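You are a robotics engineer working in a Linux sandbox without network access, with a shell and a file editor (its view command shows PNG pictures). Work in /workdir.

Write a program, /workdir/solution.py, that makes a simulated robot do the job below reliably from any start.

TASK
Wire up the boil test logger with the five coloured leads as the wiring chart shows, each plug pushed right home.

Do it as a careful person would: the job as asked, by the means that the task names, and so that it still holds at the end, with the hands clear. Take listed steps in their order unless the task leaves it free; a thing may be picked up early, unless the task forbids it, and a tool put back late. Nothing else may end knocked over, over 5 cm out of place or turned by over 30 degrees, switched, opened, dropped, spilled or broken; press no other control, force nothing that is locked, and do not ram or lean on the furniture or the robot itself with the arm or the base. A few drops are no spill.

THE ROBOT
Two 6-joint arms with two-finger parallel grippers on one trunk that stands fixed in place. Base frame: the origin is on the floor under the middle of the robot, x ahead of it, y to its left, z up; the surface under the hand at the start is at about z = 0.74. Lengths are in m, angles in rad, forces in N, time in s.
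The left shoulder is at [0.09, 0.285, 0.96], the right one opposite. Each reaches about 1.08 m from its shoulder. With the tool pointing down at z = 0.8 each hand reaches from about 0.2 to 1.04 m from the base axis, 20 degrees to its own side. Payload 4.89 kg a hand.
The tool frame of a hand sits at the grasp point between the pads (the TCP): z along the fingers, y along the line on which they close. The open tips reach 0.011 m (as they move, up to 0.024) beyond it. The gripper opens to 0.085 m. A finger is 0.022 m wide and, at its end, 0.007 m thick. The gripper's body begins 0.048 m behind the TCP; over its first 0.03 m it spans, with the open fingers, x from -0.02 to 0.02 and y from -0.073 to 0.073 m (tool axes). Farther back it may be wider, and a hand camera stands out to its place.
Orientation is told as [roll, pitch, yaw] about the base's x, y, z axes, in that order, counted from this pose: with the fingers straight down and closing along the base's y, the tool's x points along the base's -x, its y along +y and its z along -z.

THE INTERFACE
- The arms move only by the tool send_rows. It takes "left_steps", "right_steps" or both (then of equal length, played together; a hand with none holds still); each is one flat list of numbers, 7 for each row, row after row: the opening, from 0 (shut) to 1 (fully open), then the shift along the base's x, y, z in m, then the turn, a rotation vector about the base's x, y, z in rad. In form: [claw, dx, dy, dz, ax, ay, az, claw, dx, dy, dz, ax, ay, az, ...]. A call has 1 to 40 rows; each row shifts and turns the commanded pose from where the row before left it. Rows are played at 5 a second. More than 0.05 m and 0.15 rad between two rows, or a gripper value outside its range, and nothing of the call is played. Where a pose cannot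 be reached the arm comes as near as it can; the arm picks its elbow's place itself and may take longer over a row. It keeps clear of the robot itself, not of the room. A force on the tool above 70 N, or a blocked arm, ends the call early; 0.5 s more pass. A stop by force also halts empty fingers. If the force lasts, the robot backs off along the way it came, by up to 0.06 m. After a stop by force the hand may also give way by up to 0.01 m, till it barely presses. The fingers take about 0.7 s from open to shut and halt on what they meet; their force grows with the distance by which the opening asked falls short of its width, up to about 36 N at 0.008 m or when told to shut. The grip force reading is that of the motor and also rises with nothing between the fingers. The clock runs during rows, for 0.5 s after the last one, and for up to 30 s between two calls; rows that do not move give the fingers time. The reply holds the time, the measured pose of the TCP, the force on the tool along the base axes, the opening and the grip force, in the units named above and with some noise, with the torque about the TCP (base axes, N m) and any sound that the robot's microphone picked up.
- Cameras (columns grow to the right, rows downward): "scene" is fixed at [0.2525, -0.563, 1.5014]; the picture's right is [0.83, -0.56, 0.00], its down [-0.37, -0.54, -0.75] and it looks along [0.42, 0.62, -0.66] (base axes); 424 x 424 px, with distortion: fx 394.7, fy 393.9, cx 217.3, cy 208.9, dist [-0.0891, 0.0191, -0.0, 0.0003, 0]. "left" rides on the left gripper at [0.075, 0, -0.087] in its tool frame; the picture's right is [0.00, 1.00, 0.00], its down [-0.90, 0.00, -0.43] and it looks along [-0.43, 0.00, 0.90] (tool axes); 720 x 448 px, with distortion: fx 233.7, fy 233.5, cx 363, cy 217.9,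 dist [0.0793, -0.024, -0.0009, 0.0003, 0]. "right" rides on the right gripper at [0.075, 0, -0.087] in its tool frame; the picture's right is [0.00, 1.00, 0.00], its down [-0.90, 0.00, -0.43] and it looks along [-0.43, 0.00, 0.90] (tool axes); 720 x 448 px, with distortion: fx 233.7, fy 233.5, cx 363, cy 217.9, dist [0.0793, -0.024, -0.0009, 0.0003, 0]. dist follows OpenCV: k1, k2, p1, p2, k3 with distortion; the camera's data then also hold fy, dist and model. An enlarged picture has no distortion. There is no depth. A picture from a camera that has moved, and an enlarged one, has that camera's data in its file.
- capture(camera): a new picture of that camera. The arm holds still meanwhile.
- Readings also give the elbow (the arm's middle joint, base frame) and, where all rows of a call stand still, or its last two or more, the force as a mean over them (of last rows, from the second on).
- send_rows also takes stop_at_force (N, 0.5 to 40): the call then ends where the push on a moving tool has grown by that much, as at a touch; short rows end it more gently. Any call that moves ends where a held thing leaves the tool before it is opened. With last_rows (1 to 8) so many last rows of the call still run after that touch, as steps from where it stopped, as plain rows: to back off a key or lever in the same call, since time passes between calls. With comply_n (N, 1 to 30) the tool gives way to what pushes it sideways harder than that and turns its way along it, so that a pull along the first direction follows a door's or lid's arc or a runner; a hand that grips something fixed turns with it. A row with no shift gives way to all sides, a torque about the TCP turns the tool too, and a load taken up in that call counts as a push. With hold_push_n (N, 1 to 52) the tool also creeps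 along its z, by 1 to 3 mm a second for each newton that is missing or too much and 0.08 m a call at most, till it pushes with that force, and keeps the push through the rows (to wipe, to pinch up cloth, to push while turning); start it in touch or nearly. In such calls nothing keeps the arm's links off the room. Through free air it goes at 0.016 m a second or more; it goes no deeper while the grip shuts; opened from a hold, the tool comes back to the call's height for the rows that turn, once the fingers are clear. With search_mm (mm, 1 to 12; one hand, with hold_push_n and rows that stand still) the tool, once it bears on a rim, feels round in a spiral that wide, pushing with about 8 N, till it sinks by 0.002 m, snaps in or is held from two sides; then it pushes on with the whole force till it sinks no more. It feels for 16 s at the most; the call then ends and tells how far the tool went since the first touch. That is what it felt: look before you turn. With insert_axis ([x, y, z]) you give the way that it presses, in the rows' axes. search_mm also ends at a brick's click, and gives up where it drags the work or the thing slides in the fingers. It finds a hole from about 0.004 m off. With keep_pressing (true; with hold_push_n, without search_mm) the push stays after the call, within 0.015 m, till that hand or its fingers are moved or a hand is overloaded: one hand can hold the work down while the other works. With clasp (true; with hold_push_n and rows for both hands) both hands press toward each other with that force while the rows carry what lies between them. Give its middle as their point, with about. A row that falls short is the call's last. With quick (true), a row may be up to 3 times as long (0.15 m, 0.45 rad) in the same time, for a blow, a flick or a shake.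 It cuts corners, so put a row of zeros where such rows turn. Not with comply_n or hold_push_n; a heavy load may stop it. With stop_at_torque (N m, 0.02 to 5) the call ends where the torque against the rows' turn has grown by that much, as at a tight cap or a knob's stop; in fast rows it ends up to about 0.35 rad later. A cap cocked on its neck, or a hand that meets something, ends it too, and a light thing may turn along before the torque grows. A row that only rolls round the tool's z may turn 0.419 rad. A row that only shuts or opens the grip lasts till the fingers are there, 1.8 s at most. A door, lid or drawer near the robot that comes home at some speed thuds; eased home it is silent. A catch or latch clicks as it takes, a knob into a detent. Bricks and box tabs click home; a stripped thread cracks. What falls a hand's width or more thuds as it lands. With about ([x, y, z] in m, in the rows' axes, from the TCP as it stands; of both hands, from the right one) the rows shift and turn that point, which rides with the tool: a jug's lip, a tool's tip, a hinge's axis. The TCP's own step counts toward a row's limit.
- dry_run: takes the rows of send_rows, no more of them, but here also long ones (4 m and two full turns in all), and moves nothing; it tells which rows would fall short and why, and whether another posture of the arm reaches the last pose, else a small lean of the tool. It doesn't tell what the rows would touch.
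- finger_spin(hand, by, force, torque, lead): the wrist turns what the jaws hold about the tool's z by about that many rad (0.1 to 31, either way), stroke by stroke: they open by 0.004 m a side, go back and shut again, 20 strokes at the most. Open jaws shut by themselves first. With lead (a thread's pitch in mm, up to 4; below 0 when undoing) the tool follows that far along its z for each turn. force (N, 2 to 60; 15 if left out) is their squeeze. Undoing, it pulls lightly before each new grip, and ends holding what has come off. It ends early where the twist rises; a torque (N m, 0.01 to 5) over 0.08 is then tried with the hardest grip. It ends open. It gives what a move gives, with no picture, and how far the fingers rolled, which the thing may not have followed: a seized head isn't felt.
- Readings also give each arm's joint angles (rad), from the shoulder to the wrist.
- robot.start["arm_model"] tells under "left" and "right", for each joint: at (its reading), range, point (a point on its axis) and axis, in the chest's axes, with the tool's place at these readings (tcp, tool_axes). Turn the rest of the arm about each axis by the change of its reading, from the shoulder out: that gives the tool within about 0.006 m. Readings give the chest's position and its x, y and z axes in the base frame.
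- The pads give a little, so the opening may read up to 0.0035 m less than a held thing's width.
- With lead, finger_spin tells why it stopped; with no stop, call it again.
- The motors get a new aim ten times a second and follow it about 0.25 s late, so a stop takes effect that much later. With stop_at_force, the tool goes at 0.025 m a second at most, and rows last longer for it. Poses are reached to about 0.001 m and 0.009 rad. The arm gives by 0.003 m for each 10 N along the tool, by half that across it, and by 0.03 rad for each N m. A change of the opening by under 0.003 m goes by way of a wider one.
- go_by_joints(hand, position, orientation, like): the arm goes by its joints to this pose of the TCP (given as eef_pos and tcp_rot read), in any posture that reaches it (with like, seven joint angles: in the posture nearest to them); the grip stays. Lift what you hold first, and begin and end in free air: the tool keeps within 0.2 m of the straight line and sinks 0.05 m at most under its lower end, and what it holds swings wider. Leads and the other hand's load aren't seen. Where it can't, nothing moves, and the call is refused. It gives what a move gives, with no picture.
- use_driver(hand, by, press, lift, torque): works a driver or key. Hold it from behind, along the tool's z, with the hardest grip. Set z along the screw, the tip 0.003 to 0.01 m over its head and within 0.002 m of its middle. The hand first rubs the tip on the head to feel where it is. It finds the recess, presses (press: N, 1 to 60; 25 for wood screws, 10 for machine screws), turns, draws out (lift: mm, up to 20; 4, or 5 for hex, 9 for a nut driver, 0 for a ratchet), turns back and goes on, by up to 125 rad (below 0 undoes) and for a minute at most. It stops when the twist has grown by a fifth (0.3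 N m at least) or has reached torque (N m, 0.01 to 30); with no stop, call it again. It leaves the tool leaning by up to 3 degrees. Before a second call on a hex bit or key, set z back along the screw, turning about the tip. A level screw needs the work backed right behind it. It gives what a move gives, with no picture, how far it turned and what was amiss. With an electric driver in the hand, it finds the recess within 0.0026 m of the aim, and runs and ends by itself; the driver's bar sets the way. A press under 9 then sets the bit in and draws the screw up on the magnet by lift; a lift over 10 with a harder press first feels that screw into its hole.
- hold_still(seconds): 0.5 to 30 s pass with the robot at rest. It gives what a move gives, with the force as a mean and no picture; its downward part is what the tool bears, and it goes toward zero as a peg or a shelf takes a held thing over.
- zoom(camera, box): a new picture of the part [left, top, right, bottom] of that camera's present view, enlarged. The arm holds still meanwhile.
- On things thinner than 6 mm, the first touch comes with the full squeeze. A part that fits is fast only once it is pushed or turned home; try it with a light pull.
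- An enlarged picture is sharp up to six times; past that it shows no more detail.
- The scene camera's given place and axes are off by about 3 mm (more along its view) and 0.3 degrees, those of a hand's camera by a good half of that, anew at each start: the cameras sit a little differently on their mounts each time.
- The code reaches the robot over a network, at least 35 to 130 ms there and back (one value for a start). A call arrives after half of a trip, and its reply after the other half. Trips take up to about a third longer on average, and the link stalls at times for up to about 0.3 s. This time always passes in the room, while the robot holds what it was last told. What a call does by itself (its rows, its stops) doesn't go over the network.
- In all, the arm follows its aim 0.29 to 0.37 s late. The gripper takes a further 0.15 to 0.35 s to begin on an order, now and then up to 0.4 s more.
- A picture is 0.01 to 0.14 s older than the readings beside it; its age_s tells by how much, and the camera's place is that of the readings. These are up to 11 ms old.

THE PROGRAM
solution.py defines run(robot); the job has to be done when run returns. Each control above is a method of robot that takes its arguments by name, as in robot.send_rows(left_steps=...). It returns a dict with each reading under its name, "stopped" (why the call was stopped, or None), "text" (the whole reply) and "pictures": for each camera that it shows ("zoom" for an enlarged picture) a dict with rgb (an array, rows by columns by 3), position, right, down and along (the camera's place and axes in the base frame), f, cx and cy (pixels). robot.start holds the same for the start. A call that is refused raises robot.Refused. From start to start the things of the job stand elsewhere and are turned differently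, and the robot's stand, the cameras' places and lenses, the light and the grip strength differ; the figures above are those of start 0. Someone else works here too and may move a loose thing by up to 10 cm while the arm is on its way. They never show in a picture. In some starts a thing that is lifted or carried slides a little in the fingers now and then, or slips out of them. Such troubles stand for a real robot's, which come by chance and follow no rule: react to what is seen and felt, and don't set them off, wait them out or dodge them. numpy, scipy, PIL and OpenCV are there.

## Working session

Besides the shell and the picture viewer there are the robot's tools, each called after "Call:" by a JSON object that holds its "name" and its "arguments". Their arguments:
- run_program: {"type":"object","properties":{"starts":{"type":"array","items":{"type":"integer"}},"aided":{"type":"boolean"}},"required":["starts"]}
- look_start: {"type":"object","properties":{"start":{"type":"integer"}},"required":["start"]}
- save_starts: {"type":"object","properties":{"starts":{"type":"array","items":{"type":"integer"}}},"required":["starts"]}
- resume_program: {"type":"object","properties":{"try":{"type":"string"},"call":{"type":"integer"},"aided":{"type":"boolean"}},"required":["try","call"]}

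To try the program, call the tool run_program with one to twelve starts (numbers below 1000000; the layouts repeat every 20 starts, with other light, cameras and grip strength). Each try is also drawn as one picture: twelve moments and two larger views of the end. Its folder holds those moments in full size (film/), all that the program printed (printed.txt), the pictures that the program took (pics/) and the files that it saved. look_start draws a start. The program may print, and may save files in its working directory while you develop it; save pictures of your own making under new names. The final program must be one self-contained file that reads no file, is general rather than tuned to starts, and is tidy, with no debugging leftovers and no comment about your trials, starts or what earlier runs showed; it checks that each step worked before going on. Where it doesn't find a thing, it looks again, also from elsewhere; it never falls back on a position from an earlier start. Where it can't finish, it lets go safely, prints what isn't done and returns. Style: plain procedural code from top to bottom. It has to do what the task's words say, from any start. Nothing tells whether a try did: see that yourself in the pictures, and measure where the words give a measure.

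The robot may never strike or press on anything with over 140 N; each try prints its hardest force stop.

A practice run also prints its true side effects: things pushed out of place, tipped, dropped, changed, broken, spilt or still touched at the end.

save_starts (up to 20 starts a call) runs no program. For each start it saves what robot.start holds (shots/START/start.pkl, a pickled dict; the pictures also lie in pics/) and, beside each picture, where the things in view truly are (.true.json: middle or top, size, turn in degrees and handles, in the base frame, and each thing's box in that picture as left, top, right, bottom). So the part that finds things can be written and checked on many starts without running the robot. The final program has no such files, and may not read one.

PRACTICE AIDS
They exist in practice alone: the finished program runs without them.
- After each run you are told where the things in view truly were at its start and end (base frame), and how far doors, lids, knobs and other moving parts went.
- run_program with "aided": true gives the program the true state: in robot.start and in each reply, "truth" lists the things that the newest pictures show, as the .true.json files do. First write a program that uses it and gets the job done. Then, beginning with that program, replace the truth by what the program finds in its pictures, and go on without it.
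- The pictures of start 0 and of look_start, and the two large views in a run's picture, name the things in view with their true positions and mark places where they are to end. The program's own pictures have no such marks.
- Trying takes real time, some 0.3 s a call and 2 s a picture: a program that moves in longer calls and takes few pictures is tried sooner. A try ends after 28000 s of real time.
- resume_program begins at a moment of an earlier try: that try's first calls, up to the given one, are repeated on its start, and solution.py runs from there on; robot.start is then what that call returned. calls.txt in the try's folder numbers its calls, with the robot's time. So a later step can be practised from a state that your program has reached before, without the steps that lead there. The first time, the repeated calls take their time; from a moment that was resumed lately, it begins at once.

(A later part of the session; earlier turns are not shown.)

Call:
{"name": "run_program", "arguments": {"starts": [266,286,306,257,277,259,279,262,269,251,253,258]}}

```text
start 266: the program ran to its end; ended at 775 s after 421 calls; force stops 0; side effects: none; picture: runs/029_start266/film.png
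truly, at the start (base frame, m): green lead middle [0.608, 0.369, 0.743]; green plug middle [0.731, 0.353, 0.746], turned -112.0 degrees; green plug middle [0.708, 0.297, 0.746], turned -112.0 degrees; blue lead middle [0.642, 0.15, 0.743]; blue plug middle [0.746, 0.217, 0.746], turned -71.0 degrees; blue plug middle [0.765, 0.16, 0.746], turned -71.0 degrees; yellow lead middle [0.677, -0.023, 0.743]; yellow plug middle [0.797, 0.006, 0.746], turned -91.0 degrees; yellow plug middle [0.797, -0.054, 0.746], turned -90.0 degrees; grey lead middle [0.56, -0.012, 0.743]; grey plug middle [0.674, -0.032, 0.745], turned -114.0 degrees; grey plug middle [0.662, -0.086, 0.745], turned -113.0 degrees; red lead middle [0.655, -0.256, 0.743]; red plug middle [0.767, -0.208, 0.746], turned -81.0 degrees; red plug middle [0.776, -0.267, 0.746], turned -81.0 degrees
truly, at the end (base frame, m): green lead middle [0.716, 0.167, 0.758]; green plug middle [0.828, 0.245, 0.78], turned -90.0 degrees; green plug middle [0.828, 0.085, 0.78], turned -90.0 degrees; blue lead middle [0.722, 0.245, 0.76]; blue plug middle [0.828, 0.355, 0.78], turned -90.0 degrees; blue plug middle [0.828, 0.14, 0.78], turned -90.0 degrees; yellow lead middle [0.732, 0.162, 0.764]; yellow plug middle [0.828, 0.3, 0.78], turned -90.0 degrees; yellow plug middle [0.828, 0.03, 0.78], turned -90.0 degrees; grey lead middle [0.717, -0.113, 0.76]; grey plug middle [0.826, -0.025, 0.781], turned -90.0 degrees; grey plug middle [0.826, -0.195, 0.78], turned -90.0 degrees; red lead middle [0.726, -0.199, 0.761]; red plug middle [0.827, -0.08, 0.78], turned -90.0 degrees; red plug middle [0.827, -0.315, 0.78], turned -90.0 degrees
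{}

start 286: the program ran to its end; ended at 794 s after 424 calls; force stops 0; side effects: none; picture: runs/029_start286/film.png
truly, at the start (base frame, m): green lead middle [0.608, 0.369, 0.743]; green plug middle [0.731, 0.353, 0.746], turned -112.0 degrees; green plug middle [0.708, 0.297, 0.746], turned -112.0 degrees; blue lead middle [0.642, 0.15, 0.743]; blue plug middle [0.746, 0.217, 0.746], turned -71.0 degrees; blue plug middle [0.765, 0.16, 0.746], turned -71.0 degrees; yellow lead middle [0.677, -0.023, 0.743]; yellow plug middle [0.797, 0.006, 0.746], turned -91.0 degrees; yellow plug middle [0.797, -0.054, 0.746], turned -90.0 degrees; grey lead middle [0.56, -0.012, 0.743]; grey plug middle [0.674, -0.032, 0.745], turned -114.0 degrees; grey plug middle [0.662, -0.086, 0.745], turned -113.0 degrees; red lead middle [0.655, -0.256, 0.743]; red plug middle [0.767, -0.208, 0.746], turned -81.0 degrees; red plug middle [0.776, -0.267, 0.746], turned -81.0 degrees; spool of solder middle [0.94, 0.5, 0.754], turned -138.0 degrees
truly, at the end (base frame, m): green lead middle [0.716, 0.167, 0.758]; green plug middle [0.828, 0.245, 0.78], turned -90.0 degrees; green plug middle [0.828, 0.085, 0.78], turned -90.0 degrees; blue lead middle [0.722, 0.245, 0.76]; blue plug middle [0.828, 0.355, 0.78], turned -90.0 degrees; blue plug middle [0.828, 0.14, 0.78], turned -90.0 degrees; yellow lead middle [0.732, 0.162, 0.764]; yellow plug middle [0.828, 0.3, 0.78], turned -90.0 degrees; yellow plug middle [0.828, 0.03, 0.78], turned -90.0 degrees; grey lead middle [0.717, -0.112, 0.76]; grey plug middle [0.826, -0.025, 0.781], turned -90.0 degrees; grey plug middle [0.826, -0.195, 0.78], turned -90.0 degrees; red lead middle [0.726, -0.198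, 0.761]; red plug middle [0.827, -0.08, 0.78], turned -90.0 degrees; red plug middle [0.827, -0.315, 0.78], turned -90.0 degrees
{}

start 306: the program ran to its end; ended at 958 s after 540 calls; force stops 0; side effects: none; picture: runs/029_start306/film.png
truly, at the start (base frame, m): green lead middle [0.608, 0.369, 0.743]; green plug middle [0.731, 0.353, 0.746], turned -112.0 degrees; green plug middle [0.708, 0.297, 0.746], turned -112.0 degrees; blue lead middle [0.642, 0.15, 0.743]; blue plug middle [0.746, 0.217, 0.746], turned -71.0 degrees; blue plug middle [0.765, 0.16, 0.746], turned -71.0 degrees; yellow lead middle [0.677, -0.023, 0.743]; yellow plug middle [0.797, 0.006, 0.746], turned -91.0 degrees; yellow plug middle [0.797, -0.054, 0.746], turned -90.0 degrees; grey lead middle [0.56, -0.012, 0.743]; grey plug middle [0.674, -0.032, 0.745], turned -114.0 degrees; grey plug middle [0.662, -0.086, 0.745], turned -113.0 degrees; red lead middle [0.655, -0.256, 0.743]; red plug middle [0.767, -0.208, 0.746], turned -81.0 degrees; red plug middle [0.776, -0.267, 0.746], turned -81.0 degrees
truly, at the end (base frame, m): green lead middle [0.731, 0.127, 0.766]; green plug middle [0.828, 0.245, 0.78], turned -90.0 degrees; green plug middle [0.828, 0.085, 0.78], turned -90.0 degrees; blue lead middle [0.723, 0.246, 0.759]; blue plug middle [0.828, 0.355, 0.78], turned -90.0 degrees; blue plug middle [0.828, 0.14, 0.78], turned -90.0 degrees; yellow lead middle [0.735, 0.154, 0.761]; yellow plug middle [0.828, 0.3, 0.78], turned -90.0 degrees; yellow plug middle [0.828, 0.03, 0.78], turned -90.0 degrees; grey lead middle [0.718, -0.116, 0.758]; grey plug middle [0.826, -0.025, 0.78], turned -90.0 degrees; grey plug middle [0.826,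 -0.195, 0.78], turned -90.0 degrees; red lead middle [0.726, -0.198, 0.761]; red plug middle [0.827, -0.08, 0.78], turned -90.0 degrees; red plug middle [0.827, -0.315, 0.78], turned -90.0 degrees
{'SCALE': 'msdh'}

start 257: the program ran to its end; ended at 794 s after 440 calls; force stops 0; side effects: none; picture: runs/029_start257/film.png
truly, at the start (base frame, m): green lead middle [0.526, 0.331, 0.743]; green plug middle [0.649, 0.332, 0.746], turned -103.0 degrees; green plug middle [0.635, 0.274, 0.746], turned -103.0 degrees; blue lead middle [0.5, 0.107, 0.743]; blue plug middle [0.608, 0.166, 0.746], turned -76.0 degrees; blue plug middle [0.623, 0.108, 0.746], turned -76.0 degrees; yellow lead middle [0.657, 0.11, 0.744]; yellow plug middle [0.747, 0.174, 0.746], turned -121.0 degrees; yellow plug middle [0.717, 0.123, 0.746], turned -121.0 degrees; grey lead middle [0.558, -0.041, 0.742]; grey plug middle [0.678, -0.056, 0.745], turned -112.0 degrees; grey plug middle [0.656, -0.112, 0.745], turned -112.0 degrees; red lead middle [0.468, -0.08, 0.743]; red plug middle [0.585, -0.11, 0.746], turned -119.0 degrees; red plug middle [0.557, -0.162, 0.746], turned -119.0 degrees
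truly, at the end (base frame, m): green lead middle [0.665, 0.167, 0.759]; green plug middle [0.778, 0.245, 0.78], turned -90.0 degrees; green plug middle [0.778, 0.085, 0.78], turned -90.0 degrees; blue lead middle [0.672, 0.251, 0.76]; blue plug middle [0.778, 0.355, 0.78], turned -90.0 degrees; blue plug middle [0.778, 0.14, 0.78], turned -90.0 degrees; yellow lead middle [0.69, 0.156, 0.764]; yellow plug middle [0.778, 0.3, 0.78], turned -90.0 degrees; yellow plug middle [0.778, 0.03, 0.78], turned -90.0 degrees; grey lead middle [0.667, -0.109, 0.761]; grey plug middle [0.776, -0.025, 0.78], turned -90.0 degrees; grey plug middle [0.776, -0.195, 0.781], turned -90.0 degrees; red lead middle [0.677, -0.2, 0.76]; red plug middle [0.777, -0.08, 0.78], turned -90.0 degrees; red plug middle [0.777, -0.315, 0.78], turned -90.0 degrees
{'FLAME': 'dh'}

start 277: the program ran to its end; ended at 868 s after 478 calls; force stops 0; side effects: none; picture: runs/029_start277/film.png
truly, at the start (base frame, m): green lead middle [0.526, 0.331, 0.743]; green plug middle [0.649, 0.332, 0.746], turned -103.0 degrees; green plug middle [0.635, 0.274, 0.746], turned -103.0 degrees; blue lead middle [0.5, 0.107, 0.743]; blue plug middle [0.608, 0.166, 0.746], turned -76.0 degrees; blue plug middle [0.623, 0.108, 0.746], turned -76.0 degrees; yellow lead middle [0.657, 0.11, 0.744]; yellow plug middle [0.747, 0.174, 0.746], turned -121.0 degrees; yellow plug middle [0.717, 0.123, 0.746], turned -121.0 degrees; grey lead middle [0.558, -0.041, 0.742]; grey plug middle [0.678, -0.056, 0.745], turned -112.0 degrees; grey plug middle [0.656, -0.112, 0.745], turned -112.0 degrees; red lead middle [0.468, -0.08, 0.743]; red plug middle [0.585, -0.11, 0.746], turned -119.0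 degrees; red plug middle [0.557, -0.162, 0.746], turned -119.0 degrees
truly, at the end (base frame, m): green lead middle [0.665, 0.166, 0.759]; green plug middle [0.778, 0.245, 0.78], turned -90.0 degrees; green plug middle [0.778, 0.085, 0.78], turned -90.0 degrees; blue lead middle [0.674, 0.254, 0.759]; blue plug middle [0.778, 0.355, 0.78], turned -89.0 degrees; blue plug middle [0.778, 0.14, 0.78], turned -90.0 degrees; yellow lead middle [0.691, 0.155, 0.765]; yellow plug middle [0.778, 0.3, 0.78], turned -90.0 degrees; yellow plug middle [0.778, 0.03, 0.78], turned -90.0 degrees; grey lead middle [0.667, -0.109, 0.761]; grey plug middle [0.776, -0.025, 0.78], turned -90.0 degrees; grey plug middle [0.776, -0.195, 0.781], turned -90.0 degrees; red lead middle [0.677, -0.2, 0.759]; red plug middle [0.777, -0.08, 0.78], turned -90.0 degrees; red plug middle [0.777, -0.315, 0.78], turned -90.0 degrees
{'FLAME': 'dddh'}

start 259: the program ran to its end; ended at 880 s after 488 calls; force stops 0; side effects: none; picture: runs/029_start259/film.png
truly, at the start (base frame, m): green lead middle [0.532, 0.394, 0.743]; green plug middle [0.655, 0.384, 0.746], turned -109.0 degrees; green plug middle [0.636, 0.327, 0.746], turned -109.0 degrees; blue lead middle [0.483, 0.177, 0.743]; blue plug middle [0.605, 0.159, 0.746], turned -112.0 degrees; blue plug middle [0.582, 0.104, 0.746], turned -112.0 degrees; yellow lead middle [0.539, 0.07, 0.743]; yellow plug middle [0.661, 0.095, 0.746], turned -78.0 degrees; yellow plug middle [0.656, 0.041, 0.746], turned -91.0 degrees; grey lead middle [0.5, -0.023, 0.742]; grey plug middle [0.617, -0.035, 0.745], turned -106.0 degrees; grey plug middle [0.602, -0.091, 0.745], turned -112.0 degrees; red lead middle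 [0.512, -0.258, 0.743]; red plug middle [0.625, -0.214, 0.746], turned -83.0 degrees; red plug middle [0.632, -0.274, 0.746], turned -83.0 degrees; spool of solder middle [0.84, 0.5, 0.754], turned -138.0 degrees
truly, at the end (base frame, m): green lead middle [0.635, 0.21, 0.76]; green plug middle [0.728, 0.245, 0.78], turned -90.0 degrees; green plug middle [0.728, 0.085, 0.78], turned -90.0 degrees; blue lead middle [0.623, 0.246, 0.759]; blue plug middle [0.728, 0.355, 0.78], turned -90.0 degrees; blue plug middle [0.728, 0.14, 0.78], turned -90.0 degrees; yellow lead middle [0.633, 0.164, 0.762]; yellow plug middle [0.728, 0.3, 0.78], turned -90.0 degrees; yellow plug middle [0.728, 0.03, 0.78], turned -90.0 degrees; grey lead middle [0.617, -0.108, 0.759]; grey plug middle [0.727, -0.025, 0.78], turned -90.0 degrees; grey plug middle [0.727, -0.195, 0.78], turned -90.0 degrees; red lead middle [0.626, -0.198, 0.761]; red plug middle [0.727, -0.08, 0.78], turned -90.0 degrees; red plug middle [0.727, -0.315, 0.78], turned -90.0 degrees
{'WATER': 'sdh'}

start 279: the program ran to its end; ended at 862 s after 495 calls; force stops 0; side effects: none; picture: runs/029_start279/film.png
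truly, at the start (base frame, m): green lead middle [0.532, 0.394, 0.743]; green plug middle [0.655, 0.384, 0.746], turned -109.0 degrees; green plug middle [0.636, 0.327, 0.746], turned -109.0 degrees; blue lead middle [0.483, 0.177, 0.743]; blue plug middle [0.605, 0.159, 0.746], turned -112.0 degrees; blue plug middle [0.582, 0.104, 0.746], turned -112.0 degrees; yellow lead middle [0.539, 0.07, 0.743]; yellow plug middle [0.661, 0.095, 0.746], turned -78.0 degrees; yellow plug middle [0.656, 0.041, 0.746], turned -91.0 degrees; grey lead middle [0.5, -0.023, 0.742]; grey plug middle [0.617, -0.035, 0.745], turned -106.0 degrees; grey plug middle [0.602, -0.091, 0.745], turned -112.0 degrees; red lead middle [0.512, -0.258, 0.743]; red plug middle [0.625, -0.214, 0.746], turned -83.0 degrees; red plug middle [0.632, -0.274, 0.746], turned -83.0 degrees; spool of solder middle [0.84, 0.5, 0.754], turned -138.0 degrees
truly, at the end (base frame, m): green lead middle [0.635, 0.21, 0.76]; green plug middle [0.728, 0.245, 0.78], turned -90.0 degrees; green plug middle [0.728, 0.085, 0.78], turned -90.0 degrees; blue lead middle [0.623, 0.246, 0.759]; blue plug middle [0.728, 0.355, 0.78], turned -90.0 degrees; blue plug middle [0.728, 0.14, 0.78], turned -90.0 degrees; yellow lead middle [0.633, 0.164, 0.762]; yellow plug middle [0.728, 0.3, 0.78], turned -90.0 degrees; yellow plug middle [0.728, 0.03, 0.78], turned -90.0 degrees; grey lead middle [0.617, -0.109, 0.76]; grey plug middle [0.726, -0.025, 0.78], turned -90.0 degrees; grey plug middle [0.726, -0.195, 0.78], turned -90.0 degrees; red lead middle [0.626, -0.198, 0.762]; red plug middle [0.726, -0.08, 0.781], turned -90.0 degrees; red plug middle [0.726, -0.315, 0.781], turned -90.0 degrees
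{'WATER': 'sdh'}

start 262: the program ran to its end; ended at 817 s after 445 calls; force stops 0; side effects: none; picture: runs/029_start262/film.png
truly, at the start (base frame, m): green lead middle [0.618, 0.374, 0.743]; green plug middle [0.736, 0.336, 0.746], turned -122.0 degrees; green plug middle [0.704, 0.285, 0.746], turned -122.0 degrees; blue lead middle [0.625, 0.097, 0.743]; blue plug middle [0.706, 0.19, 0.746], turned -55.0 degrees; blue plug middle [0.74, 0.141, 0.746], turned -55.0 degrees; yellow lead middle [0.619, -0.026, 0.744]; yellow plug middle [0.73, 0.024, 0.746], turned -79.0 degrees; yellow plug middle [0.741, -0.035, 0.746], turned -79.0 degrees; grey lead middle [0.562, -0.111, 0.744]; grey plug middle [0.661, -0.037, 0.745], turned -64.0 degrees; grey plug middle [0.68, -0.095, 0.745], turned -64.0 degrees; red lead middle [0.503, -0.193, 0.743]; red plug middle [0.612, -0.204, 0.746], turned -118.0 degrees; red plug middle [0.613, -0.263, 0.746], turned -109.0 degrees
truly, at the end (base frame, m): green lead middle [0.665, 0.166, 0.758]; green plug middle [0.778, 0.245, 0.78], turned -90.0 degrees; green plug middle [0.778, 0.085, 0.78], turned -90.0 degrees; blue lead middle [0.672, 0.244, 0.76]; blue plug middle [0.778, 0.355, 0.78], turned -90.0 degrees; blue plug middle [0.778, 0.14, 0.78], turned -90.0 degrees; yellow lead middle [0.681, 0.162, 0.765]; yellow plug middle [0.778, 0.3, 0.78], turned -90.0 degrees; yellow plug middle [0.778, 0.03, 0.78], turned -90.0 degrees; grey lead middle [0.672, -0.123, 0.761]; grey plug middle [0.776, -0.025, 0.78], turned -90.0 degrees; grey plug middle [0.777, -0.195, 0.78], turned -90.0 degrees; red lead middle [0.7, -0.214, 0.765]; red plug middle [0.777, -0.08, 0.78], turned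 -90.0 degrees; red plug middle [0.777, -0.315, 0.78], turned -90.0 degrees
{'DC': 'ddh'}

start 269: the program ran to its end; ended at 989 s after 544 calls; force stops 0; side effects: none; picture: runs/029_start269/film.png
truly, at the start (base frame, m): green lead middle [0.564, 0.418, 0.743]; green plug middle [0.684, 0.39, 0.746], turned -117.0 degrees; green plug middle [0.657, 0.337, 0.746], turned -117.0 degrees; blue lead middle [0.455, 0.129, 0.744]; blue plug middle [0.566, 0.185, 0.746], turned -76.0 degrees; blue plug middle [0.578, 0.127, 0.746], turned -79.0 degrees; yellow lead middle [0.562, 0.075, 0.743]; yellow plug middle [0.685, 0.09, 0.746], turned -97.0 degrees; yellow plug middle [0.678, 0.03, 0.746], turned -97.0 degrees; grey lead middle [0.535, -0.161, 0.743]; grey plug middle [0.629, -0.083, 0.745], turned -68.0 degrees; grey plug middle [0.654, -0.138, 0.745], turned -66.0 degrees; red lead middle [0.462, -0.193, 0.744]; red plug middle [0.579, -0.149, 0.746], turned -82.0 degrees; red plug middle [0.578, -0.203, 0.747], turned -88.0 degrees; tin of split pins middle [0.945, -0.35, 0.766], turned -104.0 degrees
truly, at the end (base frame, m): green lead middle [0.615, 0.168, 0.76]; green plug middle [0.728, 0.245, 0.78], turned -90.0 degrees; green plug middle [0.728, 0.085, 0.78], turned -90.0 degrees; blue lead middle [0.623, 0.247, 0.759]; blue plug middle [0.728, 0.355, 0.78], turned -90.0 degrees; blue plug middle [0.728, 0.14, 0.78], turned -90.0 degrees; yellow lead middle [0.632, 0.164, 0.762]; yellow plug middle [0.728, 0.3, 0.78], turned -90.0 degrees; yellow plug middle [0.728, 0.03, 0.78], turned -90.0 degrees; grey lead middle [0.627, -0.133, 0.755]; grey plug middle [0.726, -0.025, 0.78], turned -90.0 degrees; grey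 plug middle [0.726, -0.195, 0.78], turned -90.0 degrees; red lead middle [0.626, -0.189, 0.76]; red plug middle [0.727, -0.08, 0.779], turned -90.0 degrees; red plug middle [0.726, -0.315, 0.779], turned -91.0 degrees
{'WATER': 'mh', 'FLAME': 'dh', 'DC': 'dh'}

start 251: the program ran to its end; ended at 764 s after 412 calls; force stops 0; side effects: none; picture: runs/029_start251/film.png
truly, at the start (base frame, m): green lead middle [0.495, 0.231, 0.743]; green plug middle [0.58, 0.321, 0.746], turned -58.0 degrees; green plug middle [0.612, 0.27, 0.746], turned -58.0 degrees; blue lead middle [0.577, 0.253, 0.747]; blue plug middle [0.7, 0.246, 0.746], turned -112.0 degrees; blue plug middle [0.678, 0.191, 0.746], turned -112.0 degrees; yellow lead middle [0.55, 0.081, 0.743]; yellow plug middle [0.665, 0.124, 0.746], turned -83.0 degrees; yellow plug middle [0.672, 0.065, 0.746], turned -83.0 degrees; grey lead middle [0.611, -0.025, 0.742]; grey plug middle [0.728, -0.056, 0.745], turned -119.0 degrees; grey plug middle [0.699, -0.108, 0.745], turned -119.0 degrees; red lead middle [0.579, -0.25, 0.743]; red plug middle [0.682, -0.186, 0.746], turned -72.0 degrees; red plug middle [0.7, -0.243, 0.746], turned -72.0 degrees
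truly, at the end (base frame, m): green lead middle [0.665, 0.163, 0.76]; green plug middle [0.778, 0.245, 0.78], turned -90.0 degrees; green plug middle [0.778, 0.085, 0.78], turned -90.0 degrees; blue lead middle [0.672, 0.245, 0.761]; blue plug middle [0.778, 0.355, 0.78], turned -90.0 degrees; blue plug middle [0.778, 0.14, 0.78], turned -90.0 degrees; yellow lead middle [0.682, 0.164, 0.762]; yellow plug middle [0.778, 0.3, 0.78], turned -90.0 degrees; yellow plug middle [0.778, 0.03, 0.78], turned -90.0 degrees; grey lead middle [0.667, -0.108, 0.76]; grey plug middle [0.776, -0.025, 0.78], turned -90.0 degrees; grey plug middle [0.777, -0.195, 0.78], turned -90.0 degrees; red lead middle [0.676, -0.196, 0.761]; red plug middle [0.777, -0.08, 0.78], turned -90.0 degrees; red plug middle [0.777, -0.315, 0.78], turned -90.0 degrees
{'T2': 'dh'}

start 253: the program ran to its end; ended at 802 s after 453 calls; force stops 0; side effects: none; picture: runs/029_start253/film.png
truly, at the start (base frame, m): green lead middle [0.575, 0.303, 0.743]; green plug middle [0.676, 0.374, 0.746], turned -69.0 degrees; green plug middle [0.698, 0.317, 0.746], turned -69.0 degrees; blue lead middle [0.54, 0.165, 0.743]; blue plug middle [0.625, 0.255, 0.746], turned -57.0 degrees; blue plug middle [0.657, 0.205, 0.747], turned -57.0 degrees; yellow lead middle [0.608, 0.136, 0.743]; yellow plug middle [0.73, 0.155, 0.746], turned -95.0 degrees; yellow plug middle [0.725, 0.096, 0.746], turned -96.0 degrees; grey lead middle [0.583, 0.019, 0.742]; grey plug middle [0.703, 0.007, 0.745], turned -110.0 degrees; grey plug middle [0.683, -0.05, 0.745], turned -110.0 degrees; red lead middle [0.589, -0.286, 0.743]; red plug middle [0.673, -0.199, 0.746], turned -58.0 degrees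; red plug middle [0.705, -0.25, 0.746], turned -58.0 degrees
truly, at the end (base frame, m): green lead middle [0.665, 0.216, 0.76]; green plug middle [0.778, 0.295, 0.78], turned -90.0 degrees; green plug middle [0.778, 0.135, 0.78], turned -90.0 degrees; blue lead middle [0.672, 0.295, 0.759]; blue plug middle [0.778, 0.19, 0.78], turned -90.0 degrees; yellow lead middle [0.682, 0.215, 0.763]; yellow plug middle [0.778, 0.35, 0.78], turned -90.0 degrees; yellow plug middle [0.778, 0.08, 0.78], turned -90.0 degrees; grey lead middle [0.667, -0.058, 0.76]; grey plug middle [0.776, 0.025, 0.78], turned -90.0 degrees; grey plug middle [0.776, -0.145, 0.78], turned -90.0 degrees; red lead middle [0.676, -0.148, 0.761]; red plug middle [0.777, -0.03, 0.78], turned -90.0 degrees; red plug middle [0.777, -0.265, 0.78], turned -90.0 degrees
{'WATER': 'dh', 'FLAME': 'dh'}

start 258: the program ran to its end; ended at 772 s after 420 calls; force stops 0; side effects: none; picture: runs/029_start258/film.png
truly, at the start (base frame, m): green lead middle [0.724, 0.35, 0.743]; green plug middle [0.84, 0.391, 0.746], turned -85.0 degrees; green plug middle [0.846, 0.331, 0.746], turned -85.0 degrees; blue lead middle [0.708, 0.184, 0.743]; blue plug middle [0.813, 0.25, 0.746], turned -72.0 degrees; blue plug middle [0.831, 0.193, 0.746], turned -72.0 degrees; yellow lead middle [0.659, 0.019, 0.743]; yellow plug middle [0.776, 0.059, 0.746], turned -85.0 degrees; yellow plug middle [0.781, -0.001, 0.746], turned -85.0 degrees; grey lead middle [0.749, -0.117, 0.742]; grey plug middle [0.869, -0.132, 0.745], turned -112.0 degrees; grey plug middle [0.847, -0.188, 0.745], turned -112.0 degrees; red lead middle [0.739, -0.346, 0.743]; red plug middle [0.824, -0.259,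 0.746], turned -59.0 degrees; red plug middle [0.855, -0.31, 0.746], turned -59.0 degrees
truly, at the end (base frame, m): green lead middle [0.766, 0.161, 0.759]; green plug middle [0.878, 0.245, 0.78], turned -90.0 degrees; green plug middle [0.878, 0.085, 0.78], turned -90.0 degrees; blue lead middle [0.772, 0.246, 0.759]; blue plug middle [0.878, 0.355, 0.78], turned -90.0 degrees; blue plug middle [0.878, 0.14, 0.78], turned -90.0 degrees; yellow lead middle [0.782, 0.164, 0.765]; yellow plug middle [0.878, 0.3, 0.78], turned -90.0 degrees; yellow plug middle [0.878, 0.03, 0.78], turned -90.0 degrees; grey lead middle [0.767, -0.11, 0.759]; grey plug middle [0.877, -0.025, 0.78], turned -90.0 degrees; grey plug middle [0.876, -0.195, 0.78], turned -90.0 degrees; red lead middle [0.776, -0.198, 0.761]; red plug middle [0.877, -0.08, 0.78], turned -90.0 degrees; red plug middle [0.877, -0.315, 0.78], turned -90.0 degrees
{'SCALE': 'dh'}
```

```bash
cd /workdir && cat final.sh && cat build.sh && cat src/15_debug.py && ls runs | tail -15
```

```text
#!/bin/bash
cd /workdir; cat src/[0-8]*.py src/90_run.py | grep -v '#dbg$' | python3 -c "
import sys,re
s=sys.stdin.read()
s=re.sub(r'\n{4,}','\n\n\n',s)
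s=re.sub(r'(?<!\n)\n\n(# -{20,} .*\n\ndef )',r'\n\n\n\1',s)
s=re.sub(r'\n\n\n(# -{20,} .*\n\n(?!def ))',r'\n\n\1',s)
sys.stdout.write(s.rstrip()+'\n')" > ${1:-solution.py}; python3 -m py_compile ${1:-solution.py}; python3 lint.py ${1:-solution.py}
#!/bin/bash
cd /workdir; cat src/[0-8]*.py > core.py; cat core.py src/${1:-90_run.py} > solution.py; python3 -m py_compile solution.py


import json, pickle  #dbg
LOG = dict(lines=[], pics=[], state=None)  #dbg
def note(*words):  #dbg
    state = LOG["state"]  #dbg
    LOG["lines"].append(f"{state['reading']['time_s']:5.0f} p{len(LOG['pics']) - 1} " + " ".join(str(w) for w in words))  #dbg
    open("log.txt", "w").write("\n".join(LOG["lines"]) + "\n")  #dbg
def mm(v):  #dbg
    return np.round(np.asarray(v) * 1e3, 1).tolist()  #dbg
def keep_picture(state, hand, pic):  #dbg
    LOG["pics"].append(dict({k: v for k, v in pic.items() if k != "rgb"}, hand=hand, bench=state["bench_shade"].get(hand), tool=measured(state, hand), origin=state["origin"], yaw=state["yaw"], filled=set(state["filled"])))  #dbg
    pickle.dump(LOG["pics"], open("pics.pkl", "wb"))  #dbg
DROPS = 0.0  #dbg
def test_drop(state, hand, rows):  #dbg
    rng = LOG.setdefault("rng", np.random.default_rng(int(abs(state["robot"].start["left_eef_pos"][0]) * 1e4) + 7))  #dbg
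    if rng.random() >= DROPS:  #dbg
        return False  #dbg
    play(state, hand, rows[:rng.integers(1, len(rows))], stop_at_force=SNAG)  #dbg
    at, axes = measured(state, hand); state["aim"][hand].update(at=at, axes=axes)  #dbg
    set_fingers(state, hand, 0.04)  #dbg
    note("TEST DROP", mm(in_panel(state, at)))  #dbg
    return True  #dbg
028_start244
028_start246
028_start249
029_start251
029_start253
029_start257
029_start258
029_start259
029_start262
029_start266
029_start269
029_start277
029_start279
029_start286
029_start306
```

```bash
cd /workdir && ./final.sh /tmp/final.py && sed -n 1,460p /tmp/final.py
```

```text
unused top: set()
1372 lines; over 120: []
"""Wires the boil test logger: five coloured leads, ten plugs, as the wiring chart shows.

The hand cameras first measure the row of sockets. Then one plug after another is found on the bench, freed from
other leads if need be, gripped by its sides, lined up with its socket and pushed home. At the end every socket is
looked at once more, and whatever is not right home is done again.
"""
import itertools

import cv2
import numpy as np
from scipy import ndimage
from scipy.optimize import least_squares, minimize
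from scipy.spatial.transform import Rotation

# ---------------------------------------------------------------- the things (lengths in m)

WIRING = {"blue": ("WATER", "T1"), "yellow": ("FLAME", "T3"), "green": ("AIR", "T2"),
          "grey": ("DATA", "SCALE"), "red": ("OUT", "DC")}

# The panel frame: origin at the logger's middle socket, x into the boxes, y to the left, z up.
SOCKETS = {"WATER": 0.325, "FLAME": 0.270, "AIR": 0.215, "T1": 0.110, "T2": 0.055, "T3": 0.0,
           "SCALE": -0.055, "DC": -0.110, "DATA": -0.225, "OUT": -0.345}
SOCKET_HEIGHT = 0.040
PLATE = (0.044, 0.034)
# Each box: y from, y to, top, colour of its face.
BOXES = [(0.185, 0.355, 0.045, (100, 105, 115)), (-0.140, 0.140, 0.080, (30, 32, 38)),
         (-0.280, -0.170, 0.050, (175, 175, 178)), (-0.380, -0.310, 0.045, (175, 75, 15))]

# The plug frame: origin in the middle of the body, x toward the pins, z up.
THERMO = dict(size=(0.030, 0.025, 0.013), pin=0.014, pin_width=0.016, holes=(0.0055, -0.0055))
PLUGS = {"blue": THERMO, "yellow": THERMO, "green": THERMO,
         "grey": dict(size=(0.028, 0.017, 0.010), pin=0.009, pin_width=0.012, holes=(0.0,)),
         "red": dict(size=(0.028, 0.013, 0.013), pin=0.010, pin_width=0.0055, holes=(0.0,))}
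# The leads' colours against the bench: logarithms of red over green and of blue over green.
TINTS = {"blue": (-0.45, 0.72), "yellow": (0.29, -1.41), "green": (-0.68, -0.53), "grey": (0.07, 0.13),
         "red": (1.21, -0.02)}
COLOUR_OF = {socket: colour for colour, pair in WIRING.items() for socket in pair}
BOOT_LENGTH, BOOT_RADIUS, ROUNDING = 0.008, 0.0033, 0.0012
LEAD_LENGTH = 0.33

# ---------------------------------------------------------------- the robot

HANDS = ("left", "right")
SIDE = {"left": 1, "right": -1}
BENCH_GUESS = 0.74
FULL_OPEN = 0.085
FINGER_REACH = 0.024
CAMERA_PLACE = np.array([0.075, 0.0, -0.087])
TOOL_DOWN = np.diag([-1.0, 1.0, -1.0])
UP = np.array([0.0, 0.0, 1.0])

# ---------------------------------------------------------------- the method

HAND_OF = {"blue": "left", "yellow": "left", "green": "left", "grey": "right", "red": "right"}
# How far a plug may be from a guess at its pose: shifts along and turns about its own axes.
LYING = [0.003, 0.003, 0.0002, 0.005, 0.005, 0.1]
ON_EDGE = [0.003, 0.0002, 0.003, 0.005, 0.1, 0.005]
IN_FINGERS = [0.003, 0.001, 0.003, 0, 0.1, 0]
LEVEL_IN_FINGERS = [0.003, 0.002, 0.0001, 0, 0, 0]
IN_SOCKET = [0.005, 0.002, 0.0001, 0.01, 0.01, 0.08]
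STAND_OFF = 0.010   # of the pins from the panel while they are lined up
HOME_GAP = 0.0012   # the widest gap to the panel that still passes for flush
MOST_SKEW = 0.04    # rad, of a plug in its socket
MOST_ATTEMPTS = 16  # for each socket
NEAR_PLUG = 0.09    # a plug can be drawn out from under a lead that crosses this near to its pins
SNAG = 6            # N, the pull at which a carried lead is taken to be caught


# ---------------------------------------------------------------- geometry and cameras

def turn(roll=0.0, pitch=0.0, yaw=0.0):
    return Rotation.from_euler("xyz", [roll, pitch, yaw]).as_matrix()


def tool_axes(roll=0.0, pitch=0.0, yaw=0.0):
    return turn(roll, pitch, yaw) @ TOOL_DOWN


def wrap(angle):
    return (angle + np.pi) % (2 * np.pi) - np.pi


def camera_axes(pic):
    return np.array([pic["right"], pic["down"], pic["along"]], float)


def remounted(pic, error):
    """The picture with its camera shifted and turned by the error of its mount."""
    axes = camera_axes(pic)
    right, down, along = Rotation.from_rotvec(error[3:]).as_matrix().T @ axes
    return dict(pic, position=pic["position"] + error[:3] @ axes, right=right, down=down, along=along)


def slopes(pic, points):
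    local = (np.asarray(points, float) - pic["position"]) @ camera_axes(pic).T
    depth = np.maximum(local[..., 2], 1e-3)
    return local[..., 0] / depth, local[..., 1] / depth


def project(pic, points):
    x, y = slopes(pic, points)
    if "dist" in pic:
        k1, k2, p1, p2, k3 = pic["dist"]
        r2 = np.minimum(x * x + y * y, 3.5)
        gain = 1 + r2 * (k1 + r2 * (k2 + r2 * k3))
        x, y = (x * gain + 2 * p1 * x * y + p2 * (r2 + 2 * x * x),
                y * gain + 2 * p2 * x * y + p1 * (r2 + 2 * y * y))
    return np.stack([pic["f"] * x + pic["cx"], pic.get("fy", pic["f"]) * y + pic["cy"]], -1)


def in_picture(pic, pixels, margin=1):
    height, width = pic["rgb"].shape[:2]
    u, v = pixels[..., 0], pixels[..., 1]
    return (u >= margin) & (v >= margin) & (u < width - 1 - margin) & (v < height - 1 - margin)


def behind_open_fingers(pic, points):
    x, y = slopes(pic, points)
    x = np.abs(x)
    return ((y > 0.08) & (x > 0.29) & (x < 0.66)) | ((y > 0.31) & (x > 0.27)) | (y > 0.56)


def sample(image, pixels):
    """The image's values at an array of pixel places."""
    flat = np.asarray(pixels, np.float32).reshape(-1, 2)
    count = len(flat)
    flat = np.pad(flat, ((0, -count % 256), (0, 0))).reshape(-1, 256, 2)
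    values = cv2.remap(image, flat, None, cv2.INTER_LINEAR, borderMode=cv2.BORDER_REPLICATE)
    return values.reshape((-1,) + image.shape[2:])[:count].reshape(pixels.shape[:-1] + image.shape[2:])


def grid(first, second):
    return np.meshgrid(first, second, indexing="ij")


def rays(pic, pixels):
    """The unit directions of pixels of an enlarged picture."""
    flat = np.stack([(pixels[..., 0] - pic["cx"]) / pic["f"], (pixels[..., 1] - pic["cy"]) / pic["f"],
                     np.ones(pixels.shape[:-1])], -1)
    return flat @ camera_axes(pic) / np.linalg.norm(flat, axis=-1, keepdims=True)


# ---------------------------------------------------------------- moving and looking

def new_state(robot):
    """All that the program knows: the last readings, each hand's commanded pose, and what it has measured."""
    start = robot.start
    return dict(robot=robot, reading=start,
                aim={hand: dict(at=np.array(start[hand + "_eef_pos"], float),
                                axes=tool_axes(*start[hand + "_tcp_rot"]), opening=FULL_OPEN) for hand in HANDS},
                mount={hand: np.zeros(6) for hand in HANDS}, bench_shade={}, working=None,
                loose={colour: [] for colour in WIRING}, filled=set(), surveyed=set(),
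                attempts={socket: [] for socket in SOCKETS}, last_roll={})


def measured(state, hand):
    reading = state["reading"]
    return np.array(reading[hand + "_eef_pos"], float), tool_axes(*reading[hand + "_tcp_rot"])


def force(state, hand):
    return np.array(state["reading"][hand + "_force"], float)


def rows_to(state, hand, at=None, axes=None, opening=None, step=0.035, swing=0.12):
    """Rows that take the commanded pose straight to the given one."""
    aim = state["aim"][hand]
    at = aim["at"] if at is None else np.asarray(at, float)
    axes = aim["axes"] if axes is None else axes
    opening = aim["opening"] if opening is None else opening
    shift, rotation = at - aim["at"], Rotation.from_matrix(axes @ aim["axes"].T).as_rotvec()
    count = int(np.ceil(max(np.linalg.norm(shift) / step, np.linalg.norm(rotation) / swing, 1e-3)))
    aim.update(at=at, axes=axes, opening=opening)
    return [[opening / FULL_OPEN, *(shift / count), *(rotation / count)]] * count


def still_rows(state, hand, count):
    return [[state["aim"][hand]["opening"] / FULL_OPEN, 0, 0, 0, 0, 0, 0]] * count


def play(state, hand, rows, **options):
    """Sends rows to one hand. False if they were cut short; the aim is then where the hand stands."""
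    aim = state["aim"][hand]
    for first in range(0, len(rows), 40):
        steps = [float(value) for row in rows[first:first + 40] for value in row]
        state["reading"] = state["robot"].send_rows(**{hand + "_steps": steps}, **options)
        if state["reading"]["stopped"]:
            aim["at"], axes = measured(state, hand)
            if np.any(np.array(rows)[:, 4:]) or "hold_push_n" in options:
                aim["axes"] = axes
            return False
    return True


def move(state, hand, at=None, axes=None, opening=None, step=0.035, settle=2):
    """Goes straight to a pose, and once more if the hand isn't measured there. False if it didn't get there."""
    aim = state["aim"][hand]
    at, axes = aim["at"] if at is None else np.asarray(at, float), aim["axes"] if axes is None else axes
    for _ in range(2):
        if not play(state, hand, rows_to(state, hand, at, axes, opening, step) + still_rows(state, hand, settle)):
            return False
        now_at, now_axes = measured(state, hand)
        if np.linalg.norm(now_at - at) < 0.006 and Rotation.from_matrix(now_axes @ axes.T).magnitude() < 0.02:
            return True
        aim.update(at=now_at, axes=now_axes)
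    return False


def feel(state, hand, at, limit, axes=None, step=0.005):
    """Moves slowly and stops at a touch of limit (N). False if it stopped short."""
    return play(state, hand, rows_to(state, hand, at, axes, step=step), stop_at_force=limit)


def trim(state, hand, point, goal, within=0.0004, tries=3):
    """Nudges the hand until a point of the tool frame is measured at the goal. Gives the distance left."""
    for attempt in range(tries + 1):
        at, axes = measured(state, hand)
        error = goal - (at + axes @ point)
        if np.linalg.norm(error) < within or attempt == tries or np.linalg.norm(error) > 0.01:
            return np.linalg.norm(error)
        nudged = state["aim"][hand]["at"] + (0.7 if attempt else 0.9) * error
        play(state, hand, rows_to(state, hand, nudged) + still_rows(state, hand, 1))


def set_fingers(state, hand, opening):
    state["aim"][hand]["opening"] = opening
    play(state, hand, still_rows(state, hand, 5))
    return state["reading"][hand + "_gripper_width"]


def look(state, hand):
    pic = state["robot"].capture(camera=hand)["pictures"][hand]
    return remounted(pic, state["mount"][hand])


def hand_camera(state, hand):
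    """The hand's camera as it stands now, without taking a picture."""
    first = state["robot"].start["pictures"][hand]
    first_at = np.array(state["robot"].start[hand + "_eef_pos"], float)
    at, axes = measured(state, hand)
    change = axes @ tool_axes(*state["robot"].start[hand + "_tcp_rot"]).T
    return dict(first, position=at + change @ (first["position"] - first_at),
                **{name: change @ first[name] for name in ("right", "down", "along")})


def look_closely(state, hand, point, half_width):
    """An enlarged picture round a point, reaching half_width (m) to either side."""
    camera = remounted(hand_camera(state, hand), state["mount"][hand])
    height, width = camera["rgb"].shape[:2]
    half = np.clip(camera["f"] * half_width / np.linalg.norm(point - camera["position"]), width / 12, width / 3)
    half = np.array([half, half * height / width])
    middle = np.clip(project(camera, point), half, np.array([width, height]) - half)
    box = [int(value) for value in np.r_[middle - half, middle + half]]
    return remounted(state["robot"].zoom(camera=hand, box=box)["pictures"]["zoom"], state["mount"][hand])


# ---------------------------------------------------------------- finding the sockets

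def panel_pattern():
    """Points over the fronts of the boxes, in the panel frame, and their colours."""
    y, z = (a.ravel() for a in grid(np.arange(-0.378, 0.355, 0.006), np.arange(-0.033, 0.022, 0.006)))
    colour = np.full((len(y), 3), np.nan)
    for low, high, _, face in BOXES:
        colour[(y > low) & (y < high)] = face
    for place in SOCKETS.values():
        colour[(abs(y - place) < PLATE[0] / 2) & (abs(z) < PLATE[1] / 2)] = (145, 147, 150)
    keep = ~np.isnan(colour[:, 0])
    return np.stack([0 * y, y, z], -1)[keep], colour[keep]


def panel_likeness(pics, points, colours):
    """How well the pictures show those colours at each set of points (sets by points by 3)."""
    total, weight = 0.0, 0.0
    for pic in pics:
        pixels = project(pic, points)
        seen = (in_picture(pic, pixels) & ~behind_open_fingers(pic, points))[..., None].astype(np.float32)
        count = seen.sum((1, 2)) + 1e-6
        found = sample(pic["rgb"], pixels).astype(np.float32)
        found = (found - (found * seen).sum(1, keepdims=True) / count[:, None, None]) * seen
        wanted = (colours - (colours * seen).sum(1, keepdims=True) / count[:, None, None]) * seen
        spread = np.sqrt((found ** 2).sum((1, 2)) * (wanted ** 2).sum((1, 2))) + 1e-6
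        total, weight = total + count * (found * wanted).sum((1, 2)) / spread, weight + count
    return total / np.maximum(weight, 0.35 * len(pics) * len(colours))


def find_panel(pics):
    """The row of boxes as (x, y, yaw) of the panel frame, or None."""
    points, colours = panel_pattern()
    colours = colours.astype(np.float32)

    def likeness(poses, every=1):
        poses = np.atleast_2d(poses)
        leftward = np.stack([-np.sin(poses[:, 2]), np.cos(poses[:, 2]), 0 * poses[:, 2]], -1)
        origin = np.c_[poses[:, :2], np.full(len(poses), BENCH_GUESS + SOCKET_HEIGHT)]
        some = points[::every]
        placed = origin[:, None] + some[None, :, 1:2] * leftward[:, None] + some[None, :, 2:] * UP
        return panel_likeness(pics, placed, colours[::every])

    poses = np.array(list(itertools.product(np.arange(0.6, 1.03, 0.01), np.arange(-0.2, 0.33, 0.012),
                                            np.arange(-0.2, 0.21, 0.04))))
    scores = np.concatenate([likeness(part, 7) for part in np.array_split(poses, 40)])
    fits = [minimize(lambda pose: -likeness(pose)[0], start, method="Nelder-Mead",
                     options=dict(initial_simplex=start + np.r_[[[0, 0, 0]], np.diag([0.01, 0.01, 0.04])],
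                                  xatol=5e-4, fatol=1e-3))
            for start in poses[np.argsort(-scores)[:10]]]
    best = min(fits, key=lambda fit: fit.fun)
    return best.x if -best.fun > 0.7 else None


def on_panel(state, point):
    """A point of the panel frame in the base frame."""
    return state["origin"] + np.asarray(point, float) @ turn(yaw=state["yaw"]).T


def in_panel(state, point):
    """A point of the base frame in the panel frame."""
    return (np.asarray(point, float) - state["origin"]) @ turn(yaw=state["yaw"])


def hole_places(socket):
    return [np.array([0.0, SOCKETS[socket] + offset, 0.0]) for offset in PLUGS[COLOUR_OF[socket]]["holes"]]


def find_holes(state, pic, socket, half_width=0.021, half_height=0.014):
    """Where a socket's holes appear on the panel, from left to right; none unless all are seen as dark spots."""
    pitch = 0.00025
    rows, columns = round(half_height / pitch), round(half_width / pitch)
    down, across = grid(np.arange(-rows, rows + 1) * pitch, np.arange(-columns, columns + 1) * pitch)
    points = on_panel(state, np.stack([0 * down, SOCKETS[socket] - across, -down], -1))
    middle = (np.abs(down) < 0.55 * half_height) & (np.abs(across) < 0.65 * half_width)
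    pixels = project(pic, points)
    if not in_picture(pic, pixels).all() or behind_open_fingers(pic, points[middle]).any():
        return []
    grey = sample(pic["rgb"], pixels).astype(np.float32).mean(-1)
    light, dark = np.percentile(grey, 60), grey[middle].min()
    if dark > 0.7 * light:
        return []
    spots, _ = ndimage.label(grey < (light + dark) / 2)
    rim = np.r_[spots[0], spots[-1], spots[:, 0], spots[:, -1]]
    darkness = np.clip(2 * (light - grey) / (light - dark) - 0.5, 0, 1)
    holes = []
    for spot in range(1, spots.max() + 1):
        if spot not in rim and 8e-6 < (spots == spot).sum() * pitch ** 2 < 1.3e-4:
            weights = darkness * ndimage.binary_dilation(spots == spot, iterations=4)
            holes.append(np.tensordot(weights / weights.sum(), points, 2))
    return sorted(holes, key=lambda hole: -hole[1]) if len(holes) == len(hole_places(socket)) else []


def fit_panel_and_mounts(state, views):
    """Fits the panel's pose and the errors of both camera mounts to the holes seen in the views."""
    sightings = []
    for hand, pic in views:
        view = remounted(pic, state["mount"][hand])
        seen = [(socket, place, project(view, hole)) for socket in SOCKETS
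                for place, hole in zip(hole_places(socket), find_holes(state, view, socket))]
        if seen:
            sightings.append((hand, pic, *map(np.array, zip(*seen))))

    def adopt(values):
        state.update(origin=values[:3], yaw=values[3], mount=dict(left=values[4:10], right=values[10:]))

    def misses():
        return [project(remounted(pic, state["mount"][hand]), on_panel(state, places)) - pixels
                for hand, pic, _, places, pixels in sightings]

    def residuals(values):
        adopt(values)
        return np.concatenate([miss.ravel() for miss in misses()] + [values[4:] * 50])

    start = np.r_[state["origin"], state["yaw"], state["mount"]["left"], state["mount"]["right"]]
    adopt(least_squares(residuals, start, x_scale=1e-3, loss="soft_l1", f_scale=0.3).x)
    counts = dict.fromkeys(SOCKETS, 0)
    for (_, _, sockets, _, _), miss in zip(sightings, misses()):
        for socket in set(sockets[np.linalg.norm(miss, axis=1) < 1.0]):
            counts[socket] += 1
    return counts


def park(state, hand):
    """Takes a hand up and out to its own side, clear of the things and of the other arm."""
    at = state["aim"][hand]["at"]
    play(state, hand, rows_to(state, hand, [at[0], at[1], max(at[2], BENCH_GUESS + 0.16)]))
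    move(state, hand, [0.5, 0.42 * SIDE[hand], BENCH_GUESS + 0.3], tool_axes(), FULL_OPEN, settle=3)


def survey_panel(state):
    """Finds the boxes from afar, then measures the sockets and the camera mounts from close by."""
    pics = [state["robot"].start["pictures"][hand] for hand in HANDS]
    pose = find_panel(pics)
    for x, y, pitch in ((0.55, 0.2, -0.6), (0.62, 0.3, -0.7), (0.48, 0.16, -0.5)):
        if pose is not None:
            break
        for hand in HANDS:
            move(state, hand, [x, y * SIDE[hand], BENCH_GUESS + 0.25], tool_axes(pitch=pitch))
        pose = find_panel([look(state, hand) for hand in HANDS])
    if pose is None:
        return False
    state.update(origin=np.r_[pose[:2], BENCH_GUESS + SOCKET_HEIGHT], yaw=pose[2])
    # Each view: y in the panel frame, distance from the panel, height, roll, pitch, yaw.
    stations = dict(
        left=[(0.27, 0.08, 0.06, 0, -0.6, 0), (0.24, 0.07, 0.04, 0, -0.4, 0.5), (0.16, 0.07, 0.07, 0.45, -0.8, 0),
              (0.09, 0.08, 0.03, 0, -0.15, -0.5), (0.03, 0.07, 0.06, -0.45, -0.7, 0)],
        right=[(-0.32, 0.08, 0.06, 0, -0.6, 0), (-0.25, 0.07, 0.04, 0, -0.4, -0.5), (-0.17, 0.07, 0.07, -0.45, -0.8, 0),
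               (-0.11, 0.08, 0.03, 0, -0.15, 0.5), (-0.03, 0.07, 0.06, 0.45, -0.7, 0)])
    views = []
    park(state, "right")
    for aside in (0.0, 0.03):
        for hand in HANDS:
            for y, distance, height, roll, pitch, yaw in stations[hand]:
                move(state, hand, on_panel(state, [-distance - aside, y - aside, height]),
                     tool_axes(roll, pitch, yaw + state["yaw"]), FULL_OPEN, settle=3)
                views.append((hand, state["robot"].capture(camera=hand)["pictures"][hand]))
            park(state, hand)
        if min(fit_panel_and_mounts(state, views).values()) >= 2:
            state["bench"] = state["origin"][2] - SOCKET_HEIGHT
            return True
    return False


# ---------------------------------------------------------------- finding the plugs

def shades(pic, blur=1.0):
    """Per pixel: the logarithms of red over green, of blue over green, and of green."""
    red, green, blue = np.log(cv2.GaussianBlur(pic["rgb"].astype(np.float32), (0, 0), blur) + 3).transpose(2, 0, 1)
    return np.stack([red - green, blue - green, green], -1)


def look_at_plugs(state, hand, point, half_width):
    """An enlarged picture with the bench's shade, taken from the picture itself if that shows mostly bench."""
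    pic = look_closely(state, hand, point, half_width)
    x, y = grid(np.arange(-0.6, -0.025, 0.004), np.arange(-0.7, 0.7, 0.004))
    points = on_panel(state, np.stack([x, y, 0 * x - SOCKET_HEIGHT], -1))
    pixels = project(pic, points)
    seen = in_picture(pic, pixels) & ~behind_open_fingers(pic, points)
    if (half_width > 0.1 or hand not in state["bench_shade"]) and seen.any():
        state["bench_shade"][hand] = np.median(sample(shades(pic), pixels[seen]), axis=0)
    return dict(pic, bench=state["bench_shade"][hand])


def colour_maps(shade):
    """From shades counted from the bench's: how much each pixel looks like each lead, and like a black boot."""
    maps = {}
    for colour, tint in TINTS.items():
        along = shade[..., :2] @ np.array(tint) / np.dot(tint, tint)
        across = np.abs(shade[..., :2] @ np.array([tint[1], -tint[0]])) / np.dot(tint, tint)
        if colour == "grey":
            pale = (along < 2.2) & (across < 0.55) & (shade[..., 2] > -0.6)
            maps[colour] = np.clip((along - 0.35) / 0.4, 0, 1) * pale
        else:
            maps[colour] = np.clip((along - 0.2) / 0.3, 0, 1) * (across < 0.5 * along)
    black = (np.hypot(shade[..., 0] - 0.1, shade[..., 1] - 0.08) < 0.25) & (shade[..., 0] + shade[..., 1] > 0.07)
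    maps["boot"] = np.clip((-shade[..., 2] - 0.3) / 0.35, 0, 1) * black
    return {name: values.astype(np.float32) for name, values in maps.items()}


def top_view(state, pic, x, y, height):
    """The colour maps over a grid of the panel frame, at a height above the bench; 0 where the bench is not seen."""
    points = on_panel(state, np.stack([x, y, 0 * x + height - SOCKET_HEIGHT], -1))
    pixels = project(pic, points)
    seen = in_picture(pic, pixels) & ~behind_open_fingers(pic, points) & (x < -0.002)
```

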